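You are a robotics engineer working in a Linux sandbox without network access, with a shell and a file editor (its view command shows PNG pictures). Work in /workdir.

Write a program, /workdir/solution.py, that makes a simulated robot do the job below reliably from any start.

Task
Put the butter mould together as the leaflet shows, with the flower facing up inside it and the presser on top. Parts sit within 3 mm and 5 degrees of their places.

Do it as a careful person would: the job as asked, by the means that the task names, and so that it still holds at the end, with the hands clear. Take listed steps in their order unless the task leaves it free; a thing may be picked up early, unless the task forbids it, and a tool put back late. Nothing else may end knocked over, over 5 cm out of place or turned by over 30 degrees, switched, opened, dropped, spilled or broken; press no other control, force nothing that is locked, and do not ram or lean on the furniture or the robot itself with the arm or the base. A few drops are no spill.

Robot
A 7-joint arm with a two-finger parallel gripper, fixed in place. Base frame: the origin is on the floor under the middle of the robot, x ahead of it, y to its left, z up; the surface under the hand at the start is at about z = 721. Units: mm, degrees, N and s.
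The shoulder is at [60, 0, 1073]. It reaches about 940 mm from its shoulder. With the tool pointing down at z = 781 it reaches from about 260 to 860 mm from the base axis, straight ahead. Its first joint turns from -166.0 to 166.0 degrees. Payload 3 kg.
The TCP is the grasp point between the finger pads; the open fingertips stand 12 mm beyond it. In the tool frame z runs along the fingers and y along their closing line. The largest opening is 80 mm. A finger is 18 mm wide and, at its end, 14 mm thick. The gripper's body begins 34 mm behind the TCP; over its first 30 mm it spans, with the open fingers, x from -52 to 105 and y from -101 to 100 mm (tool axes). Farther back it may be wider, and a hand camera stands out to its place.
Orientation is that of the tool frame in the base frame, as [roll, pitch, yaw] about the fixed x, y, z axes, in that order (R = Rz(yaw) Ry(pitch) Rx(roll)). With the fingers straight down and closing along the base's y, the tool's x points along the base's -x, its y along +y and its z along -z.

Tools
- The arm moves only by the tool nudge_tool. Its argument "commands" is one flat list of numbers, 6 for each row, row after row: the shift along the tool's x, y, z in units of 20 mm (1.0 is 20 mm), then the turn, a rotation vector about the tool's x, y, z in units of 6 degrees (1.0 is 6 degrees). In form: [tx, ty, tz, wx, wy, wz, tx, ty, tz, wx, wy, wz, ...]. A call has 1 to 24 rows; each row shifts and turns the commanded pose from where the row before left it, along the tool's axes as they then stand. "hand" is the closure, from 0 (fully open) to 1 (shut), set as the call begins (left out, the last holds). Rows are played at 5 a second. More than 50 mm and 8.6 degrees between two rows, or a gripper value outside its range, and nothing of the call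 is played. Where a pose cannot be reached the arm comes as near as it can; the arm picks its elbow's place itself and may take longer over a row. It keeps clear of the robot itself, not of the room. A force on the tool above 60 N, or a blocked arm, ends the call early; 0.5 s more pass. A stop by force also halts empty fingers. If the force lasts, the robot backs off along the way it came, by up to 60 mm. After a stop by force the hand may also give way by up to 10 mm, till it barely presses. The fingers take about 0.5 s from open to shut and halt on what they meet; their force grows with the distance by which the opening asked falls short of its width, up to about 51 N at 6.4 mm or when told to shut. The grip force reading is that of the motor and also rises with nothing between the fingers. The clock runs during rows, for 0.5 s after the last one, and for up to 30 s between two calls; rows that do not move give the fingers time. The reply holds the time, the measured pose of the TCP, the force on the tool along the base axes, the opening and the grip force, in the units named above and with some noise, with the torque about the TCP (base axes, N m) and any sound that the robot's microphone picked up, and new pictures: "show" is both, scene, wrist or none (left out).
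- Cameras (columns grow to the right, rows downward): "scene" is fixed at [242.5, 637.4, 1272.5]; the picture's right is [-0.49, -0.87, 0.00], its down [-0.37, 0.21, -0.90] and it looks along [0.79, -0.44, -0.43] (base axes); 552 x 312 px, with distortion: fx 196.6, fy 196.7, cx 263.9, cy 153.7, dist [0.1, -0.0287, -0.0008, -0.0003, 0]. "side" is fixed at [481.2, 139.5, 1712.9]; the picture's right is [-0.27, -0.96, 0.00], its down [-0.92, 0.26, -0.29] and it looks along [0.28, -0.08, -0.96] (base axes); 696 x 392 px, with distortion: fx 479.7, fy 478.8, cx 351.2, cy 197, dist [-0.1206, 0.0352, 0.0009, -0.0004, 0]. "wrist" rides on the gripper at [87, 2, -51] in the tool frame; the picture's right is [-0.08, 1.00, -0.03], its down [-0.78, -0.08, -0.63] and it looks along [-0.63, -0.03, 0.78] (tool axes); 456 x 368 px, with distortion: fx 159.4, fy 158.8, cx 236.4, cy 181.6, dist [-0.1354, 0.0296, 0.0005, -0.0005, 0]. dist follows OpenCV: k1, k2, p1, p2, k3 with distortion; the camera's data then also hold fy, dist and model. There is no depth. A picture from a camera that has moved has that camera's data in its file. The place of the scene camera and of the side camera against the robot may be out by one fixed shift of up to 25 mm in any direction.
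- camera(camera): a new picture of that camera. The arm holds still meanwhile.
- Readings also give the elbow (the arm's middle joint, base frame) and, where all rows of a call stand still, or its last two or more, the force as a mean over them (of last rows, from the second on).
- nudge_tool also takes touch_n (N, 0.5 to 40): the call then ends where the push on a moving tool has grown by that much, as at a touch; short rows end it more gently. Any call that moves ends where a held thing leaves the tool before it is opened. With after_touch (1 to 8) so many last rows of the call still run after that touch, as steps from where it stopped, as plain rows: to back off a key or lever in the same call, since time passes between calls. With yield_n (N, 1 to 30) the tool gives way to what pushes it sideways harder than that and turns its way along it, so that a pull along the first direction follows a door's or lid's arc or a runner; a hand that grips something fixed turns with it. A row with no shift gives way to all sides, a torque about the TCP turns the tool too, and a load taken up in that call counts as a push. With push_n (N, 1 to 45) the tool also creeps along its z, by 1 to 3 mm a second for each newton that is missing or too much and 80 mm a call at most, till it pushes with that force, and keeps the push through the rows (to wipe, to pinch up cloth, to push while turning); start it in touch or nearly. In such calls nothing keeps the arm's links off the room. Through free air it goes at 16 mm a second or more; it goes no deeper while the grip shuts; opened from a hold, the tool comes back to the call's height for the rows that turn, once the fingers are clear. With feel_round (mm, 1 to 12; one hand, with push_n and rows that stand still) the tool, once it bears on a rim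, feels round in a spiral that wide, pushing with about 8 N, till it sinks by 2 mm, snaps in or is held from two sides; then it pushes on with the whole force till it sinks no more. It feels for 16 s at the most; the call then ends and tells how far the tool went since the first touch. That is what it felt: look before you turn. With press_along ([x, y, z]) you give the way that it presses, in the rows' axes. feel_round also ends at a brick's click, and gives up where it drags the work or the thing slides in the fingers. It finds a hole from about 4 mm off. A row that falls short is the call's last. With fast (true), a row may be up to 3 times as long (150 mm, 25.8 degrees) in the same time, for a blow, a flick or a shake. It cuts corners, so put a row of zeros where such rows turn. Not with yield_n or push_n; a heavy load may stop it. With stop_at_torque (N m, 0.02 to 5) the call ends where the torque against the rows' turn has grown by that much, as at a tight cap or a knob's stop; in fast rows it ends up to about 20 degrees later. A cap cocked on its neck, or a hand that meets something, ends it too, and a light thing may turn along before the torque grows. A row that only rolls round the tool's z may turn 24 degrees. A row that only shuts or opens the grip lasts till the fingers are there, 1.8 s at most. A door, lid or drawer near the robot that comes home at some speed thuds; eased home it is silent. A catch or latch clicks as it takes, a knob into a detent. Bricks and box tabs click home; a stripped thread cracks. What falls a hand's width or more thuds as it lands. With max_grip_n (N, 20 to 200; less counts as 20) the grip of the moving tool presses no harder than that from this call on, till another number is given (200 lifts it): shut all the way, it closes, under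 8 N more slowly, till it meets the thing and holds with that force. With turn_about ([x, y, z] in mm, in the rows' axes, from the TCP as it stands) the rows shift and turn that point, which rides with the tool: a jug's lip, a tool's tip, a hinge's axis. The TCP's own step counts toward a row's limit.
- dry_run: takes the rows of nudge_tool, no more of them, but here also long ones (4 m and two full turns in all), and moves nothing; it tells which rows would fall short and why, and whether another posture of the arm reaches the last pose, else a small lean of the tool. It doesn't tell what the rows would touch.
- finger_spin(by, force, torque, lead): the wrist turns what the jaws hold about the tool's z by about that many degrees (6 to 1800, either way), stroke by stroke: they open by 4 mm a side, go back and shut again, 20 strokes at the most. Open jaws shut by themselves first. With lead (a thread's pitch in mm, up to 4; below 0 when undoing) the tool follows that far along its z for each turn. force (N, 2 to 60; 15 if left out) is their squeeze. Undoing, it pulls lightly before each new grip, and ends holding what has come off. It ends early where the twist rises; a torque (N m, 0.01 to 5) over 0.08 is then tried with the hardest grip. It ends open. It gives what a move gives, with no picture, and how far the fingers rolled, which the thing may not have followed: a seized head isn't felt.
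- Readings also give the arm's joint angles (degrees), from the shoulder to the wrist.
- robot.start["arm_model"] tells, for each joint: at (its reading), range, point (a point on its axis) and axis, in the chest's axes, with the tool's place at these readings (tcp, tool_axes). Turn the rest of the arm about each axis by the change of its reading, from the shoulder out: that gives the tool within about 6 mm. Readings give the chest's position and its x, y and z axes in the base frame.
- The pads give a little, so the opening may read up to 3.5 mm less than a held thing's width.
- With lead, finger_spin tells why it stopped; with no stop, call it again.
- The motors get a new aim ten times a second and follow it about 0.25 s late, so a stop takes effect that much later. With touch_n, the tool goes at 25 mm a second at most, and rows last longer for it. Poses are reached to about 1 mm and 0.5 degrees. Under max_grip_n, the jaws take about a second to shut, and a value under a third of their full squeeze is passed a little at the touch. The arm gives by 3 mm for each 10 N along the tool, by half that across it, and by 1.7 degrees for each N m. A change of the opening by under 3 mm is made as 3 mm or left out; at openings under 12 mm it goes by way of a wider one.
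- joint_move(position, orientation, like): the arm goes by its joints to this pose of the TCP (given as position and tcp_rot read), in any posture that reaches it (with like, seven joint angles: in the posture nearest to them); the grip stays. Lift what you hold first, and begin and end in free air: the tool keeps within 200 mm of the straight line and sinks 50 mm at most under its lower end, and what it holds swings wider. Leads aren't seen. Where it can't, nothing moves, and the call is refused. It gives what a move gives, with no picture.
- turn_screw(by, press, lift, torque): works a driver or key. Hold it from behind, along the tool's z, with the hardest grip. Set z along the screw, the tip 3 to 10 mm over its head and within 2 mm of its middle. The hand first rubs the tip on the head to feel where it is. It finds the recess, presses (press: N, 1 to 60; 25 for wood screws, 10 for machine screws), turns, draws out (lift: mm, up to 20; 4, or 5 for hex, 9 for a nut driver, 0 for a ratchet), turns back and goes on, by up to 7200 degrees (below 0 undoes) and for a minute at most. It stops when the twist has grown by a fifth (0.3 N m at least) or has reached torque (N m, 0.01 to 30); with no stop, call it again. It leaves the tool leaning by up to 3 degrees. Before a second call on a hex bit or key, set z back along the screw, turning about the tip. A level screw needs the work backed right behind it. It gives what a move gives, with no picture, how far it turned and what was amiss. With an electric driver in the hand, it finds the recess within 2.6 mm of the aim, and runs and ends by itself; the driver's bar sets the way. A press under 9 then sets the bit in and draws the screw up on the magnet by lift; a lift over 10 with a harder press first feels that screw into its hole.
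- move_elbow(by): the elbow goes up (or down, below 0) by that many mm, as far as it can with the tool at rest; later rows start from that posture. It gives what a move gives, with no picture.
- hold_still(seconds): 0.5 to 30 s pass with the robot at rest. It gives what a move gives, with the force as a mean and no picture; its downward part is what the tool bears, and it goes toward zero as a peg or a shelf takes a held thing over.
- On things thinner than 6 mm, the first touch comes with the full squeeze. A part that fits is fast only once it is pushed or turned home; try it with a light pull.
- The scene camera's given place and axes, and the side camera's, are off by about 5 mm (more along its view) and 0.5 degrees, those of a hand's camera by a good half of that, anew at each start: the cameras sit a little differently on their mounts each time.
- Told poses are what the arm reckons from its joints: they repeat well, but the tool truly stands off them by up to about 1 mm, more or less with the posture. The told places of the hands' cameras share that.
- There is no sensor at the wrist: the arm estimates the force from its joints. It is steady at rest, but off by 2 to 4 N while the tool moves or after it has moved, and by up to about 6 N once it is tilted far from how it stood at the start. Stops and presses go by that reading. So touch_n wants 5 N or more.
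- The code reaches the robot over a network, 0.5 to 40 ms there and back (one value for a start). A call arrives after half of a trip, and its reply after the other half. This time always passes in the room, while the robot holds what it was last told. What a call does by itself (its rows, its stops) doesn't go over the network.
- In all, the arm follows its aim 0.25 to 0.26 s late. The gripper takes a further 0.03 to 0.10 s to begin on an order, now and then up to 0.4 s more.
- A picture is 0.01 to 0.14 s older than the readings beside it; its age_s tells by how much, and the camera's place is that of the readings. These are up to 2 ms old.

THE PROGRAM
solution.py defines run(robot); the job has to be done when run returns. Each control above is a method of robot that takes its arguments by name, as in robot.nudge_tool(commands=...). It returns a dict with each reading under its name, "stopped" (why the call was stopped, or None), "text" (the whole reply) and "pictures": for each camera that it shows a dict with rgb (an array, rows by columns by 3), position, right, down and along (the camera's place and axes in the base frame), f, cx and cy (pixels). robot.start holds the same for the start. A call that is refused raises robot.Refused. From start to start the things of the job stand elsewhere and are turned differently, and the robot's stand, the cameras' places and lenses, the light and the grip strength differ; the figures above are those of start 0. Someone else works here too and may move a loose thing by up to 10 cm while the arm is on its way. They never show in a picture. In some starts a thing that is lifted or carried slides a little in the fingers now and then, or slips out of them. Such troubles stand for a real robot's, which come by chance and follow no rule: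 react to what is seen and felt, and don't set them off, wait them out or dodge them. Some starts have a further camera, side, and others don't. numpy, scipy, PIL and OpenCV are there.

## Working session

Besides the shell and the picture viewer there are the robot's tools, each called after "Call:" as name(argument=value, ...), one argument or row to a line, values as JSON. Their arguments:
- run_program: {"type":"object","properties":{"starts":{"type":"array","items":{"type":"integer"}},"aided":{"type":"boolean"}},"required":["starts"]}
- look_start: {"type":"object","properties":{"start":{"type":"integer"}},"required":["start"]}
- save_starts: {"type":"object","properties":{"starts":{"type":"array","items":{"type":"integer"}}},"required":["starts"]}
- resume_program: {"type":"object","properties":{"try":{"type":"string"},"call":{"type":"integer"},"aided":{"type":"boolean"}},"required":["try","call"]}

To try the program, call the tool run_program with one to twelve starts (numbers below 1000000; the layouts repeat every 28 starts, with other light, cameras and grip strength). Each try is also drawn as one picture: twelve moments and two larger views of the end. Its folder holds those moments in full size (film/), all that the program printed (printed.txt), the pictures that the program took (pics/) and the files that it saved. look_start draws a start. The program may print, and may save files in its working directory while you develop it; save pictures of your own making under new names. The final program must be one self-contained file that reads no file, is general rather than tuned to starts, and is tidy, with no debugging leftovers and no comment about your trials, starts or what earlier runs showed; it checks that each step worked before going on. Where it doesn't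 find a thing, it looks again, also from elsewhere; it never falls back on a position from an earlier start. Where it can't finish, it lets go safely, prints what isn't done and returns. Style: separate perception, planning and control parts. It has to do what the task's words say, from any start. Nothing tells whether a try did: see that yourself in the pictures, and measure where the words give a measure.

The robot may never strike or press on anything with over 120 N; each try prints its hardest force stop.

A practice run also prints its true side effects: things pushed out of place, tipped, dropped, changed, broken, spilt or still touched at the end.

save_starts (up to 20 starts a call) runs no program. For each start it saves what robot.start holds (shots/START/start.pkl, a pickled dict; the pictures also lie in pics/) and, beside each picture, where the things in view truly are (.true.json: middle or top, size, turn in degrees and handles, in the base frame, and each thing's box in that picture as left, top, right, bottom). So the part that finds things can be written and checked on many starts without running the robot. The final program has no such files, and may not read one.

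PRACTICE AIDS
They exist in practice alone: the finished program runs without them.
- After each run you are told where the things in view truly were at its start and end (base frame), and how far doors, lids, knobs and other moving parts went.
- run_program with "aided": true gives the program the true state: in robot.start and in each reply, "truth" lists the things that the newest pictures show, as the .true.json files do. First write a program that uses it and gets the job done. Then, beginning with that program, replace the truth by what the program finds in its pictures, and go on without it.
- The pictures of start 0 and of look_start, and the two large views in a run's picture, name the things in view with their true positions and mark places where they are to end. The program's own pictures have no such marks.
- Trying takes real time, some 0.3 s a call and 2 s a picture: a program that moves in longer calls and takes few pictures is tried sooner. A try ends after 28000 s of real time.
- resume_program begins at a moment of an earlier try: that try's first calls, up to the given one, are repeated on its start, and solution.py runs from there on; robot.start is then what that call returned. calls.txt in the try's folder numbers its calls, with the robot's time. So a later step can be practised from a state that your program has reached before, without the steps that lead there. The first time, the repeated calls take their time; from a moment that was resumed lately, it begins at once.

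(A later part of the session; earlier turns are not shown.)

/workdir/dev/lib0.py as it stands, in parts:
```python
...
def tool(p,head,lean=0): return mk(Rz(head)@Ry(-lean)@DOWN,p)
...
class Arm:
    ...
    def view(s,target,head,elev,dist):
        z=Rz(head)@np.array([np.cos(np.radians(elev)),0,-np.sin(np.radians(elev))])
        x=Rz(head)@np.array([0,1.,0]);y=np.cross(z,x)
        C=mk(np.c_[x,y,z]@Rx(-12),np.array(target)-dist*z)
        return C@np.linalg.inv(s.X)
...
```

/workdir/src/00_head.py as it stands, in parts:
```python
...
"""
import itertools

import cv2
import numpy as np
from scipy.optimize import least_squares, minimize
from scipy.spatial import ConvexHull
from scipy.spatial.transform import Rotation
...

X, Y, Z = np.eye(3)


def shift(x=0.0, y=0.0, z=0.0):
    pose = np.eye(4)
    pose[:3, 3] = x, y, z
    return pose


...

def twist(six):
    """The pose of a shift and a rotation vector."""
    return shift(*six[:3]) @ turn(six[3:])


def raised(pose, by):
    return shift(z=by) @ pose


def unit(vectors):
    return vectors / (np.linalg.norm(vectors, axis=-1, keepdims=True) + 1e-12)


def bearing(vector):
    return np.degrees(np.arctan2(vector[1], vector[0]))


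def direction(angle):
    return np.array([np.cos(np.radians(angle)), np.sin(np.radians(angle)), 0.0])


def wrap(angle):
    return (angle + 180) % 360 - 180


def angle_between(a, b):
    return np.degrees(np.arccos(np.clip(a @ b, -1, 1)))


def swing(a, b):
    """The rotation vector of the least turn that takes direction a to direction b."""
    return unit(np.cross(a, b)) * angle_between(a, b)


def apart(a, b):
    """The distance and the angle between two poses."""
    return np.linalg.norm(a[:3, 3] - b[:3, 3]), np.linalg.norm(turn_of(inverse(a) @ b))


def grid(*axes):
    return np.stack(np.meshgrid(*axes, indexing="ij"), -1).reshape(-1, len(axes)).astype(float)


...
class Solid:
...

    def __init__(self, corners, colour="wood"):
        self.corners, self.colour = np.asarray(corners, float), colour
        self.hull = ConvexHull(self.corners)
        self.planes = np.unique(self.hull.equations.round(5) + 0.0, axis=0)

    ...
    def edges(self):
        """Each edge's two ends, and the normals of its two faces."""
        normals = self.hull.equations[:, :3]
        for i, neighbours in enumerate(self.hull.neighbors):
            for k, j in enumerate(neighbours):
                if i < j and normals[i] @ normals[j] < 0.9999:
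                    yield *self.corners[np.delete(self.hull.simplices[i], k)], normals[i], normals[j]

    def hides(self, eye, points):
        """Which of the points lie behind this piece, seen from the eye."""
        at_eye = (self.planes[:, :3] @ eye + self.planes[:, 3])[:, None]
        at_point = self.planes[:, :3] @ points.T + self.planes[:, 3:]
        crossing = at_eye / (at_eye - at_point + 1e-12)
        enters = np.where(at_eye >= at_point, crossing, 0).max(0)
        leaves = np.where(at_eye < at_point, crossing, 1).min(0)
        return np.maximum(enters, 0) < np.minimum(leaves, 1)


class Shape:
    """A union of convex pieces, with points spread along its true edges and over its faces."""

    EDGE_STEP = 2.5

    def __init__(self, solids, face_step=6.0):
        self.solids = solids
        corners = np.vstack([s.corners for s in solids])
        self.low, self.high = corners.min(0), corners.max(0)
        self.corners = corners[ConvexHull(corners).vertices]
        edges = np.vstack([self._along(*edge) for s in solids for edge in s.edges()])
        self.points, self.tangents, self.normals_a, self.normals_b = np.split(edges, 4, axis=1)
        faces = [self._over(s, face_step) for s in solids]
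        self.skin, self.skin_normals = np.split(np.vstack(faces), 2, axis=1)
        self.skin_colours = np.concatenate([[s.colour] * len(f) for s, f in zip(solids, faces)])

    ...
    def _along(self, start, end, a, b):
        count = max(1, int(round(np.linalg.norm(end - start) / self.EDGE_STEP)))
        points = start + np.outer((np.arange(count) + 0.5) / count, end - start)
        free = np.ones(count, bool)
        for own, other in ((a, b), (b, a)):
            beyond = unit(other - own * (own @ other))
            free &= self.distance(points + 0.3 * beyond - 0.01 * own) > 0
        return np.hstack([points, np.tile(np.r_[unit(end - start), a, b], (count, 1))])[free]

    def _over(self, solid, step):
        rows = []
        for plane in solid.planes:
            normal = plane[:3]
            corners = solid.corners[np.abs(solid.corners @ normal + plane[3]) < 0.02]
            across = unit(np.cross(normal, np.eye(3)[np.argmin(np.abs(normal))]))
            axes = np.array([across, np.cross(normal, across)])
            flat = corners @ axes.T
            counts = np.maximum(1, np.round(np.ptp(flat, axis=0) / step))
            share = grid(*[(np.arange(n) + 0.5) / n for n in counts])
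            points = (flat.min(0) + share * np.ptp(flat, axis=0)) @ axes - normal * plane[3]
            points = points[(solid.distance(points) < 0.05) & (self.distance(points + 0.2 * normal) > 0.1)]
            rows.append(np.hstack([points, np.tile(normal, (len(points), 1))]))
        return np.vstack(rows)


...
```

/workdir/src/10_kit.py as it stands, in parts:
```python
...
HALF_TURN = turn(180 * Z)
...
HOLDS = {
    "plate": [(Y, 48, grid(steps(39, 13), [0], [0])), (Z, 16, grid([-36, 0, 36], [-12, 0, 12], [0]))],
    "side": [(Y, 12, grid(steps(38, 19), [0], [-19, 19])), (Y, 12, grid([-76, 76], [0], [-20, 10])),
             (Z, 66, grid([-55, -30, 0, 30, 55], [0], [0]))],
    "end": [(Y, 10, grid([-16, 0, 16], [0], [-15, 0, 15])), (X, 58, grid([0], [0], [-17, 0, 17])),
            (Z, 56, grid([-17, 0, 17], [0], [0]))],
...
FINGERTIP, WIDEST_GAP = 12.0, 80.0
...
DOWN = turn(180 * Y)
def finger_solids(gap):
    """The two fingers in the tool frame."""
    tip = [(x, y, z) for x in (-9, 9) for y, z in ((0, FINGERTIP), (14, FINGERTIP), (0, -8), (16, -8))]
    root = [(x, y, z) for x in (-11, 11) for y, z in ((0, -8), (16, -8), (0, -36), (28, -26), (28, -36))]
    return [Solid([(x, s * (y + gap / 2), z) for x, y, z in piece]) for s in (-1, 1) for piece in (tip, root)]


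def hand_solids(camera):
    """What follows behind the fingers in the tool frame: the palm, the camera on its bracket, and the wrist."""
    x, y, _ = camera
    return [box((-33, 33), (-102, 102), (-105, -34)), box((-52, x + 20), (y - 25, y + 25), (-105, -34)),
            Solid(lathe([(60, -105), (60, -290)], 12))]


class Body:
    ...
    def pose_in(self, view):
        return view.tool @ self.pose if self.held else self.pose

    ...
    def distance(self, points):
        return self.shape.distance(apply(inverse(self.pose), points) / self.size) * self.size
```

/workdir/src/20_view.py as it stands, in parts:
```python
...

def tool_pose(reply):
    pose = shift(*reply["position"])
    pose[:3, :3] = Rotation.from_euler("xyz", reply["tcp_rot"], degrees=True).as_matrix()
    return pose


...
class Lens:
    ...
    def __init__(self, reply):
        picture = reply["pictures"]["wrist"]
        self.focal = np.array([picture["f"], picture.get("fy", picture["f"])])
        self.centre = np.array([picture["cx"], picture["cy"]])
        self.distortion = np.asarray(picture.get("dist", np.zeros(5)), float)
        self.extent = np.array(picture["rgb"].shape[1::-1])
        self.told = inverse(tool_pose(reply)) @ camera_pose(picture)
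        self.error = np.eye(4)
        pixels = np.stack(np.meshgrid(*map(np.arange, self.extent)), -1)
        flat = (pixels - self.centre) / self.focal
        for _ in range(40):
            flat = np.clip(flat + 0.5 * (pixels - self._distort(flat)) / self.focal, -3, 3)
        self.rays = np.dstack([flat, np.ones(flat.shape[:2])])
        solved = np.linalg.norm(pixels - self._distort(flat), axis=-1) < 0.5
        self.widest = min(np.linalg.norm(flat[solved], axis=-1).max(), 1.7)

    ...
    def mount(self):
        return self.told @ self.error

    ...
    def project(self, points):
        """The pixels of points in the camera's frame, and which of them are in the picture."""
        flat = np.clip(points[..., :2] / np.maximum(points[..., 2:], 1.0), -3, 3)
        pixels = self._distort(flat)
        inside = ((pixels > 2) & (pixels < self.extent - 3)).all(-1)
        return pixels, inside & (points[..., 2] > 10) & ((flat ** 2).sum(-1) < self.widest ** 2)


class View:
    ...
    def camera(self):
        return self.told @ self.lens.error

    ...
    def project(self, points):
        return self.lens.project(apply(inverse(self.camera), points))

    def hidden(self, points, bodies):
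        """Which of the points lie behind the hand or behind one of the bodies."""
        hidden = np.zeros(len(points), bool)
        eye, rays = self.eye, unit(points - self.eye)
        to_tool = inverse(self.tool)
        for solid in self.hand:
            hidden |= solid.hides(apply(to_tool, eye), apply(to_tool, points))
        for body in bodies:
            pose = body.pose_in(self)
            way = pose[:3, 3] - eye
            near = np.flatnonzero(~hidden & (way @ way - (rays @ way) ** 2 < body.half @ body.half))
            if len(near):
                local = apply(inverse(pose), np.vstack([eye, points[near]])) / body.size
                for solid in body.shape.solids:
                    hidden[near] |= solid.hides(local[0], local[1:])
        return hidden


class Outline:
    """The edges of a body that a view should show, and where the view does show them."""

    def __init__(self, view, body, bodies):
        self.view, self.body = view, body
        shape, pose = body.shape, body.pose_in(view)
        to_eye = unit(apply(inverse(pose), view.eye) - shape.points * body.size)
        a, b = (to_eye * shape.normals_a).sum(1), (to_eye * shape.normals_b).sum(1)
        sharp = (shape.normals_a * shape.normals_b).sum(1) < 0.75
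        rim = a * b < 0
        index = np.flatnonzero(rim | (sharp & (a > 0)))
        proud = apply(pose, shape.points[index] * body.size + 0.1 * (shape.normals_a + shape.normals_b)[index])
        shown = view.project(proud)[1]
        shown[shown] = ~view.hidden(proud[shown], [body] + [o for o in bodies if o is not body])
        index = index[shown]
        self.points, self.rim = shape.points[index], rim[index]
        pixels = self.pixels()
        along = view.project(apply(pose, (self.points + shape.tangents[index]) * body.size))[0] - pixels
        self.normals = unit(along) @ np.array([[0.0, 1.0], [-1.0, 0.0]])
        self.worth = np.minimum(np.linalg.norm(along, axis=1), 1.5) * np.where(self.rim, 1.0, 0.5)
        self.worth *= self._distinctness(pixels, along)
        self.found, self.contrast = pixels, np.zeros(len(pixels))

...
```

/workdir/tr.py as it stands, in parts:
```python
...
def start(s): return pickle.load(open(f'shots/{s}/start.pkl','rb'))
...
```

View /workdir/v/b.png

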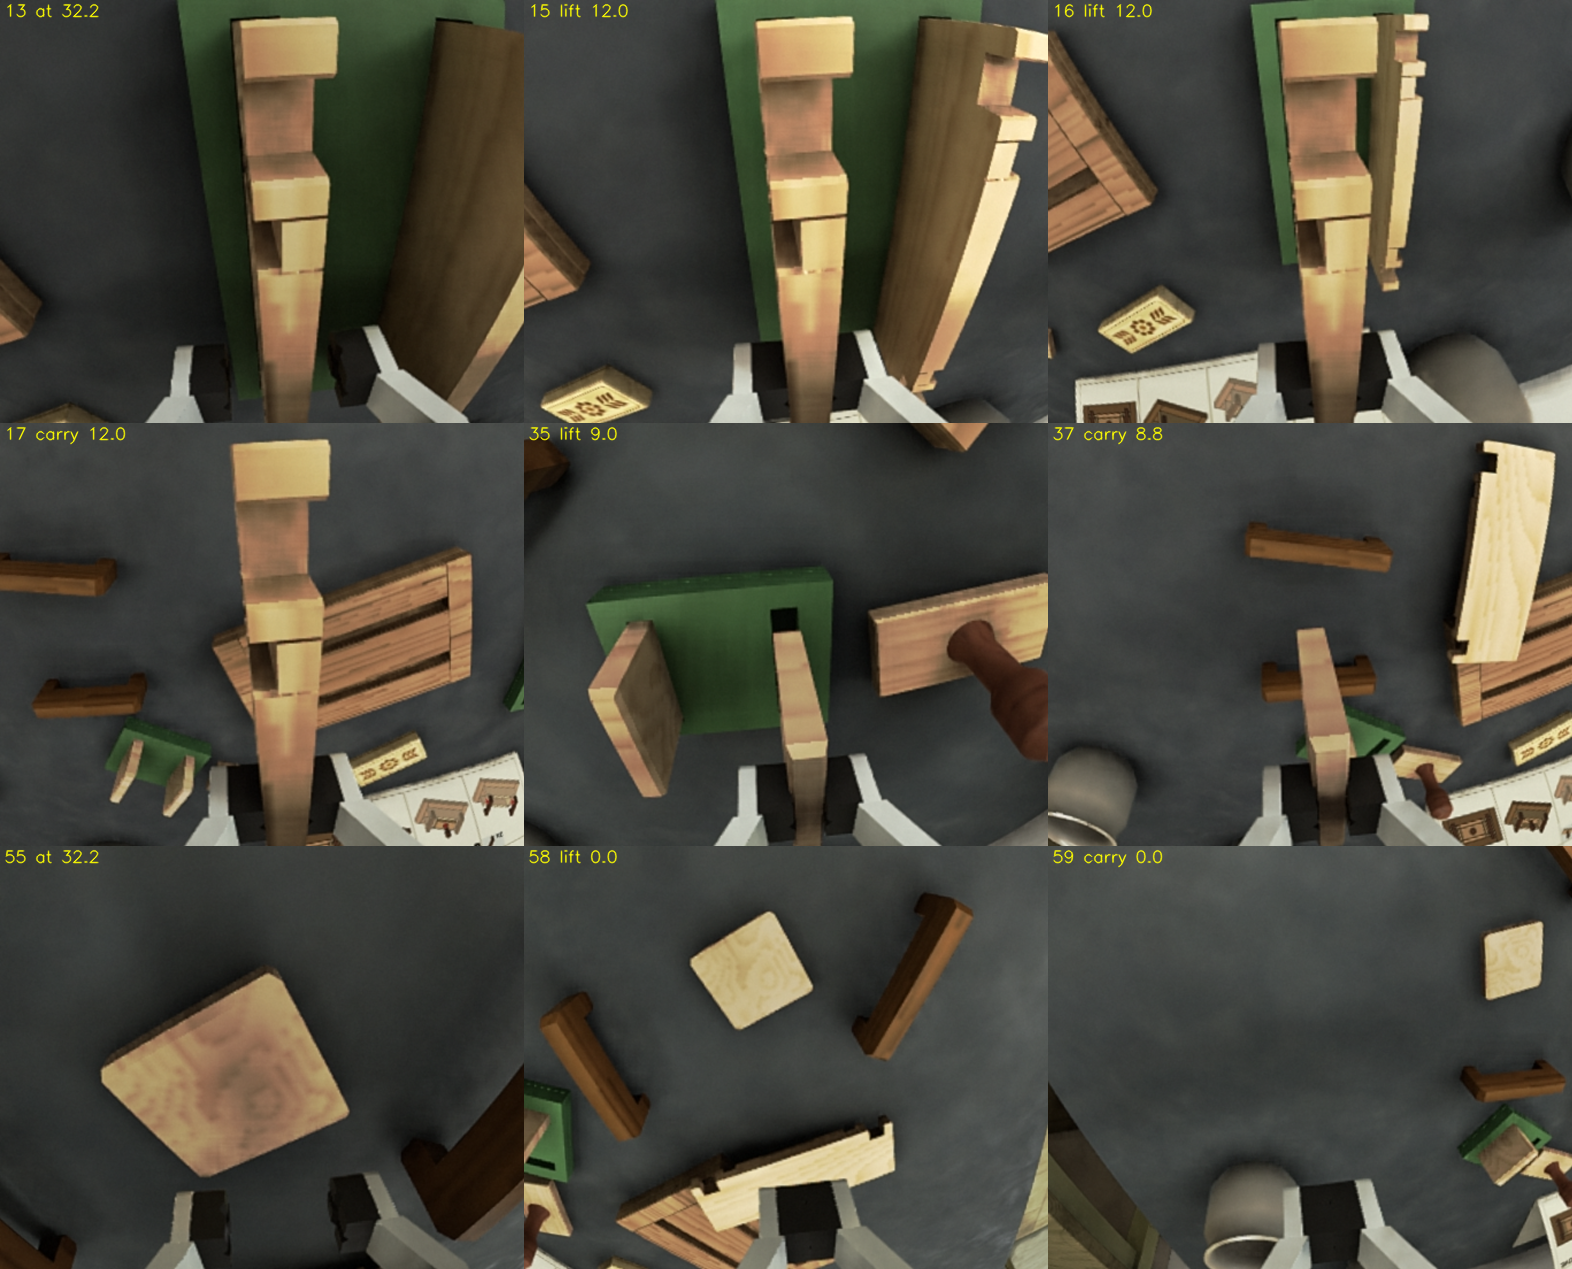

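```bash
cd /workdir && python3 - <<'E'
import re
p='src/00_head.py';s=open(p).read()
a=s.index('def shift(');b=s.index('def unit(')
s=s[:a]+'''def twist(six):
    """The pose of a shift and a rotation vector, or one for each row of them."""
    six = np.asarray(six, float)
    poses = np.zeros(six.shape[:-1] + (4, 4))
    poses[..., :3, :3] = Rotation.from_rotvec(six[..., 3:], degrees=True).as_matrix()
    poses[..., :3, 3], poses[..., 3, 3] = six[..., :3], 1
    return poses


def shift(x=0.0, y=0.0, z=0.0):
    return twist(np.stack(np.broadcast_arrays(x, y, z, 0, 0, 0), -1))


def turn(vectors):
    return twist(np.concatenate([np.zeros_like(vectors), vectors], -1))


def turn_of(pose):
    return Rotation.from_matrix(pose[..., :3, :3]).as_rotvec(degrees=True)


inverse = np.linalg.inv


def apply(poses, points):
    """The points moved by a pose, or by each of many."""
    moved = np.asarray(points) @ np.swapaxes(poses[..., :3, :3], -1, -2)
    return moved + (poses[:3, 3] if poses.ndim == 2 else poses[:, None, :3, 3])


def combined(first, second):
    """Each of the first poses times each of the second."""
    return (np.reshape(first, (-1, 1, 4, 4)) @ np.reshape(second, (-1, 4, 4))).reshape(-1, 4, 4)


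def raised(poses, by):
    return shift(z=by) @ poses


def dot(a, b):
    return (a * b).sum(-1)


def across(vectors, axes):
    """The direction of the vectors' share that is square to the axes."""
    return unit(vectors - axes * dot(vectors, axes)[..., None])


def ramp(values, zero, one):
    return np.clip((values - zero) / (one - zero), 0, 1)


'''+s[b:]
s=s.replace("beyond = unit(other - own * (own @ other))\n            free &= self.distance(points + 0.3 * beyond - 0.01 * own) > 0","free &= self.distance(points + 0.3 * across(other, own) - 0.01 * own) > 0")
s=s.replace("""            across = unit(np.cross(normal, np.eye(3)[np.argmin(np.abs(normal))]))
            axes = np.array([across, np.cross(normal, across)])""","""            first = across(np.eye(3)[np.argmin(np.abs(normal))], normal)
            axes = np.array([first, np.cross(normal, first)])""")
s=s.replace("""        edges = np.vstack([self._along(*edge) for s in solids for edge in s.edges()])
        self.points, self.tangents, self.normals_a, self.normals_b = np.split(edges, 4, axis=1)
""","""        edges = [np.vstack([self._along(*edge) for edge in s.edges()]) for s in solids]
        self.points, self.tangents, self.normals_a, self.normals_b = np.split(np.vstack(edges), 4, axis=1)
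        self.colours = np.repeat([s.colour for s in solids], [len(e) for e in edges])
""")
s=s.replace("self.skin_colours = np.concatenate([[s.colour] * len(f) for s, f in zip(solids, faces)])","self.skin_colours = np.repeat([s.colour for s in solids], [len(f) for f in faces])")
s=s.replace('colour="wood"','colour=WOOD').replace("X, Y, Z = np.eye(3)\n","X, Y, Z = np.eye(3)\nWOOD, BROWN, GREEN, PAPER, TABLE = range(5)\n")
a=s.index('    def hides(');b=s.index('class Shape')
s=s[:a]+'''    def entry(self, eye, points):
        """At what share of the way from the eye to each point this piece begins; 1 where it isn't in the way."""
        at_eye = (self.planes[:, :3] @ eye + self.planes[:, 3])[:, None]
        at_point = self.planes[:, :3] @ points.T + self.planes[:, 3:]
        crossing = at_eye / (at_eye - at_point + 1e-12)
        enters = np.where(at_eye >= at_point, crossing, 0).max(0, initial=0)
        leaves = np.where(at_eye < at_point, crossing, 1).min(0, initial=1)
        return np.where(enters < leaves, enters, 1.0)


'''+s[b:]
open(p,'w').write(s)
p='src/10_kit.py';s=open(p).read()
for k in('wood','brown','green','paper'): s=s.replace(f'"{k}"',k.upper())
open(p,'w').write(s)
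p='src/20_view.py';s=open(p).read()
a=s.index('    def hidden(');b=s.index('class Outline')
s=s[:a]+'''    def free_way(self, points, bodies):
        """The share of the way to each point that is free of the hand and the bodies."""
        share = np.ones(len(points))
        eye, rays = self.eye, unit(points - self.eye)
        local = apply(inverse(self.tool), np.vstack([eye, points]))
        for solid in self.hand:
            share = np.minimum(share, solid.entry(local[0], local[1:]))
        for body in bodies:
            pose = body.pose_in(self)
            way = pose[:3, 3] - eye
            near = np.flatnonzero(way @ way - (rays @ way) ** 2 < body.half @ body.half)
            local = apply(inverse(pose), np.vstack([eye, points[near]])) / body.size
            for solid in body.shape.solids if len(near) else ():
                share[near] = np.minimum(share[near], solid.entry(local[0], local[1:]))
        return share

    def shows(self, points, bodies):
        """Which of the points are in the picture, and behind neither the hand nor the bodies."""
        shown = self.project(points)[1]
        shown[shown] = self.free_way(points[shown], bodies) == 1
        return shown

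    def depth(self, bodies):
        """A picture of how far it is to the hand or the nearest body."""
        rays = unit(self.lens.rays[1::3, 1::3]) * FAR
        share = self.free_way(apply(self.camera, rays.reshape(-1, 3)), bodies).reshape(rays.shape[:2])
        return np.kron(share * FAR, np.ones((3, 3))).astype(np.float32)

    @cached_property
    def tones(self):
        """Each pixel's brightness, red over green and green over blue: logarithms, against the table's."""
        red, green, blue = np.moveaxis(np.log((self.rgb + 6) / (self.lens.grey + 6)), -1, 0)
        return np.dstack([(red + green + blue) / 3, red - green, green - blue]).astype(np.float32)

    @cached_property
    def colours(self):
        """How much each pixel looks like WOOD, BROWN, GREEN, PAPER and TABLE."""
        light, red, yellow = np.moveaxis(self.tones, -1, 0)
        tint = np.abs(red) + np.abs(yellow)
        return np.array([np.maximum(ramp(red + yellow, 0.10, 0.22) * ramp(red, -0.08, 0), ramp(light, 0.6, 0.85)),
                         ramp(red, 0.12, 0.22) * ramp(light, 0.6, 0.3),
                         ramp(red, -0.02, -0.09) * ramp(yellow, 0.12, 0.28),
                         ramp(light, 0.3, 0.5) * ramp(tint, 0.45, 0.3),
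                         ramp(light, 0.45, 0.3) * ramp(tint, 0.22, 0.14)])


'''+s[b:]
s=s.replace("""        shown = view.project(proud)[1]
        shown[shown] = ~view.hidden(proud[shown], [body] + [o for o in bodies if o is not body])
        index = index[shown]
""","""        index = index[view.shows(proud, [body] + [o for o in bodies if o is not body])]
""")
s=s.replace("def tool_pose(reply):","FAR = 3000.0\n\n\ndef tool_pose(reply):")
s=s.replace("        self.error = np.eye(4)\n","        self.error, self.grey = np.eye(4), None\n")
open(p,'w').write(s)
p='src/00_head.py';s=open(p).read()
s=s.replace("import itertools\n","from collections import namedtuple\nfrom functools import cached_property\n").replace("from scipy.optimize import least_squares, minimize\n","")
open(p,'w').write(s)
E
cat > src/40_plan.py <<'E'

# ======================================================================================
# Planning
# ======================================================================================

SHOULDER = np.array([60.0, 0.0, 1073.0])
UPPER_ARM, FOREARM, FOREARM_KINK, WRIST_OFFSET, HAND_LENGTH = 326.6, 392.8, 12.1, 88.0, 207.0
TAKE_PLAYS, RELEASE_PLAY = (20.0, 9.0), 7.0

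# A place for a part: on which body (None for the table), how it lies there, and how deep it goes in.
Place = namedtuple("Place", "anchor pose entry")
# A way of moving a part: the tool in the part's frame as it takes and as it holds it, the gaps, and whereto.
Move = namedtuple("Move", "take hold width opening place")


def where(place):
    return place.pose if place.anchor is None else place.anchor.pose @ place.pose


def azimuth(point):
    return bearing(point - SHOULDER)


def posture(poses):
    """For tool poses, with the elbow up: the arm's stretch, and the wrist's swivel, bend and roll."""
    axis = poses[..., :3, 2]
    flange = poses[..., :3, 3] - HAND_LENGTH * axis - SHOULDER
    forearm = unit(flange)
    for _ in range(4):
        wrist = flange - WRIST_OFFSET * across(forearm, axis)
        stretch = np.linalg.norm(wrist, axis=-1)
        cosine = (stretch ** 2 + FOREARM ** 2 - UPPER_ARM ** 2) / (2 * stretch * FOREARM)
        droop = (np.arccos(np.clip(cosine, -1, 1)) + np.radians(FOREARM_KINK))[..., None]
        forearm = np.cos(droop) * unit(wrist) + np.sin(droop) * across(-Z, unit(wrist))
    offset = across(forearm, axis)
    swivel = np.arccos(np.clip(dot(across(axis, forearm), across(-Z, forearm)), -1, 1))
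    roll = np.arctan2(-dot(offset, poses[..., :3, 1]), -dot(offset, poses[..., :3, 0]))
    bend = np.arccos(np.clip(dot(axis, forearm), -1, 1))
    return stretch, np.degrees(swivel), np.degrees(bend), wrap(45 - np.degrees(roll)) - 45


def strain(poses):
    """How near tool poses bring the arm to its limits; infinite beyond them."""
    stretch, swivel, bend, roll = posture(poses)
    nearness = np.array([ramp(stretch, 675, 715), ramp(stretch, 300, 250), ramp(swivel, 80, 115), ramp(bend, 28, 12),
                         ramp(bend, 150, 170), ramp(roll, 90, 112), ramp(roll, -180, -202)])
    return np.where(nearness.max(0) < 1, 4 * (nearness ** 2).sum(0), np.inf)


def lean_of(poses):
    return np.degrees(np.arccos(np.clip(-poses[..., 2, 2], -1, 1)))


def tool_at(position, heading, lean=np.zeros(3)):
    """The tool turned to a heading while it points down, then leant by a rotation vector."""
    return shift(*position) @ turn(lean) @ turn(heading * Z) @ DOWN


def heading_and_lean(pose):
    """Undoes tool_at. The heading counts whole turns as the arm's last joint needs them."""
    lean = swing(-Z, pose[:3, 2])
    heading = bearing((turn(-lean) @ pose @ DOWN)[:3, 0])
    unwound = azimuth(pose[:3, 3]) - posture(pose)[3]
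    return unwound + wrap(heading - unwound), lean


def viewpoint(lens, target, distance, heading, lean=0.0, towards=0.0):
    """The tool pose that shows the target. Its heading and the way it leans count from the target's azimuth."""
    out = azimuth(target)
    pose = tool_at(np.zeros(3), out + heading, lean * direction(out + towards - 90))
    sight = apply(pose @ lens.mount, distance * unit(np.array([0, -0.18, 1])))
    return shift(*(target - sight)) @ pose


class Hand:
    """The room that the hand needs."""

    def __init__(self, lens):
        self.solids = hand_solids(lens.mount[:3, 3])
        fingers, body = Shape(finger_solids(2.0)), Shape(self.solids, 14.0)
        self.fingers = np.vstack([fingers.corners, fingers.points[::2], fingers.skin[fingers.skin_normals[:, 2] > 0.5]])
        self.body = np.vstack([body.corners, body.points[body.points[:, 2] > -110][::4],
                               body.points[body.points[:, 2] <= -110][::12], body.skin[body.skin_normals[:, 2] > 0.5]])

    def finger_cloud(self, gap):
        return self.fingers + np.outer(np.sign(self.fingers[:, 1]) * (gap / 2 - 1), Y)

    def cloud(self, gap):
        return np.vstack([self.finger_cloud(gap), self.body])

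    def crowding(self, relief, poses, gap):
        """How near things come to the hand in these poses; infinite where they touch."""
        cost = np.full(len(poses), np.inf)
        free = np.flatnonzero(relief.clearance(poses, self.finger_cloud(gap), 1) > 1.3)
        free = free[relief.clearance(poses[free], self.body, 3) > 3]
        cost[free] = 3 * ramp(relief.clearance(poses[free], self.body, 14), 8, -8)
        return cost

    def clears(self, part, grips):
        """With which grips the part stays clear of the palm and the camera."""
        points = apply(inverse(grips), np.vstack([part.shape.corners, part.shape.points[::5]]) * part.size)
        near = np.min([solid.distance(points.reshape(-1, 3)) for solid in self.solids[:2]], axis=0)
        return near.reshape(points.shape[:2]).min(1) > 3


def route(relief, cloud, start, goal):
    """Tool poses that lead up, over everything and down to the goal. cloud is what moves with the tool."""
    (heading_a, lean_a), (heading_b, lean_b) = heading_and_lean(start), heading_and_lean(goal)
    a, b = np.r_[start[:3, 3], heading_a, lean_a], np.r_[goal[:3, 3], heading_b, lean_b]
    sweep = np.linalg.norm((b - a)[3:])

    def poses(count):
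        return np.array([tool_at(row[:3], row[3], row[4:]) for row in np.linspace(a, b, int(count) + 2)])

    fine = poses((np.linalg.norm((b - a)[:2]) + 2 * sweep) / 15)
    needed = fine[:, 2, 3] - relief.clearance(fine, cloud, 14) + 18
    a[2], b[2] = max(a[2], needed.max()), max(b[2], needed.max())
    return [*poses(sweep / 40), goal]


def grips_on(part, axis, points):
    """The grips along one closing line that cover enough of the part: tool poses in its frame, and their costs."""
    approach = X if abs(axis[2]) > 0.5 else -Z
    square = np.eye(4)
    square[:3, :3] = np.column_stack([np.cross(axis, approach), axis, approach])
    turns = combined(combined(turn(np.outer(np.arange(0, 360, 5), axis)), square), [np.eye(4), HALF_TURN])
    turns = turns[lean_of(part.pose @ turns) < 92]
    grips = combined(combined(shift(*points.T * part.size), turns), shift(z=-np.arange(0, 16, 1.5)))
    pads = apply(grips, grid([-6, 0, 6], [0], [-4, 1, 6, 10.5])) / part.size
    cover = (part.shape.distance(pads.reshape(-1, 3)) < 0.5).reshape(pads.shape[:2]).mean(1)
    lever = np.linalg.norm(grips[:, :2, 3], axis=1)
    cost = 4 * (1 - cover) ** 2 + (lever / 25) ** 2 + 0.02 * np.linalg.norm(grips[:, :3, 3], axis=1)
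    return grips[cover >= 0.25], cost[cover >= 0.25]


def takes(hand, relief, part):
    """The ways of taking the part as it lies, in batches: takes, holds, costs, width and opening."""
    for axis, width, points in HOLDS[part.kind]:
        if abs(part.pose[2, :3] @ axis) > 0.6:
            continue
        holds, cost = grips_on(part, axis, points)
        clear = hand.clears(part, holds)
        rolls = np.zeros(1) if part.kind == "presser" else np.array([0.0, -4, 4, -8, 8, -14, 14])
        tilted = combined(holds[clear], turn(np.outer(rolls, X)))
        holds, poses = np.repeat(holds[clear], len(rolls), axis=0), part.pose @ tilted
        cost = (cost[clear, None] + (rolls / 2.2) ** 2).ravel() + strain(poses) + (lean_of(poses) / 22) ** 2
        for play in TAKE_PLAYS:
            opening = min(width * part.size + play, WIDEST_GAP)
            open_to = np.flatnonzero(np.isfinite(cost))
            crowding = hand.crowding(relief, poses[open_to], opening)
            good = open_to[np.isfinite(crowding)]
            if len(good):
                yield tilted[good], holds[good], cost[good] + crowding[np.isfinite(crowding)], width * part.size, opening
            cost[good] = np.inf
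            cost += 1.5


def moves(hand, relief, batches, places):
    """The best move for each batch of takes and each place, the best of them first."""
    found = []
    for tilted, holds, cost, width, opening in batches:
        for place in places:
            poses = where(place) @ holds
            total = cost + strain(poses) + (lean_of(poses) / 22) ** 2
            order = np.argsort(total)[:np.isfinite(total).sum()]
            for some in np.split(order, np.arange(300, len(order), 300)):
                crowded = total[some] + hand.crowding(relief, poses[some], width + RELEASE_PLAY)
                if np.isfinite(crowded).any():
                    best = some[crowded.argmin()]
                    found.append((crowded.min(), Move(tilted[best], holds[best], width, opening, place)))
                    break
    return [move for _, move in sorted(found, key=lambda entry: entry[0])]

E
```

```text
(no output)
```

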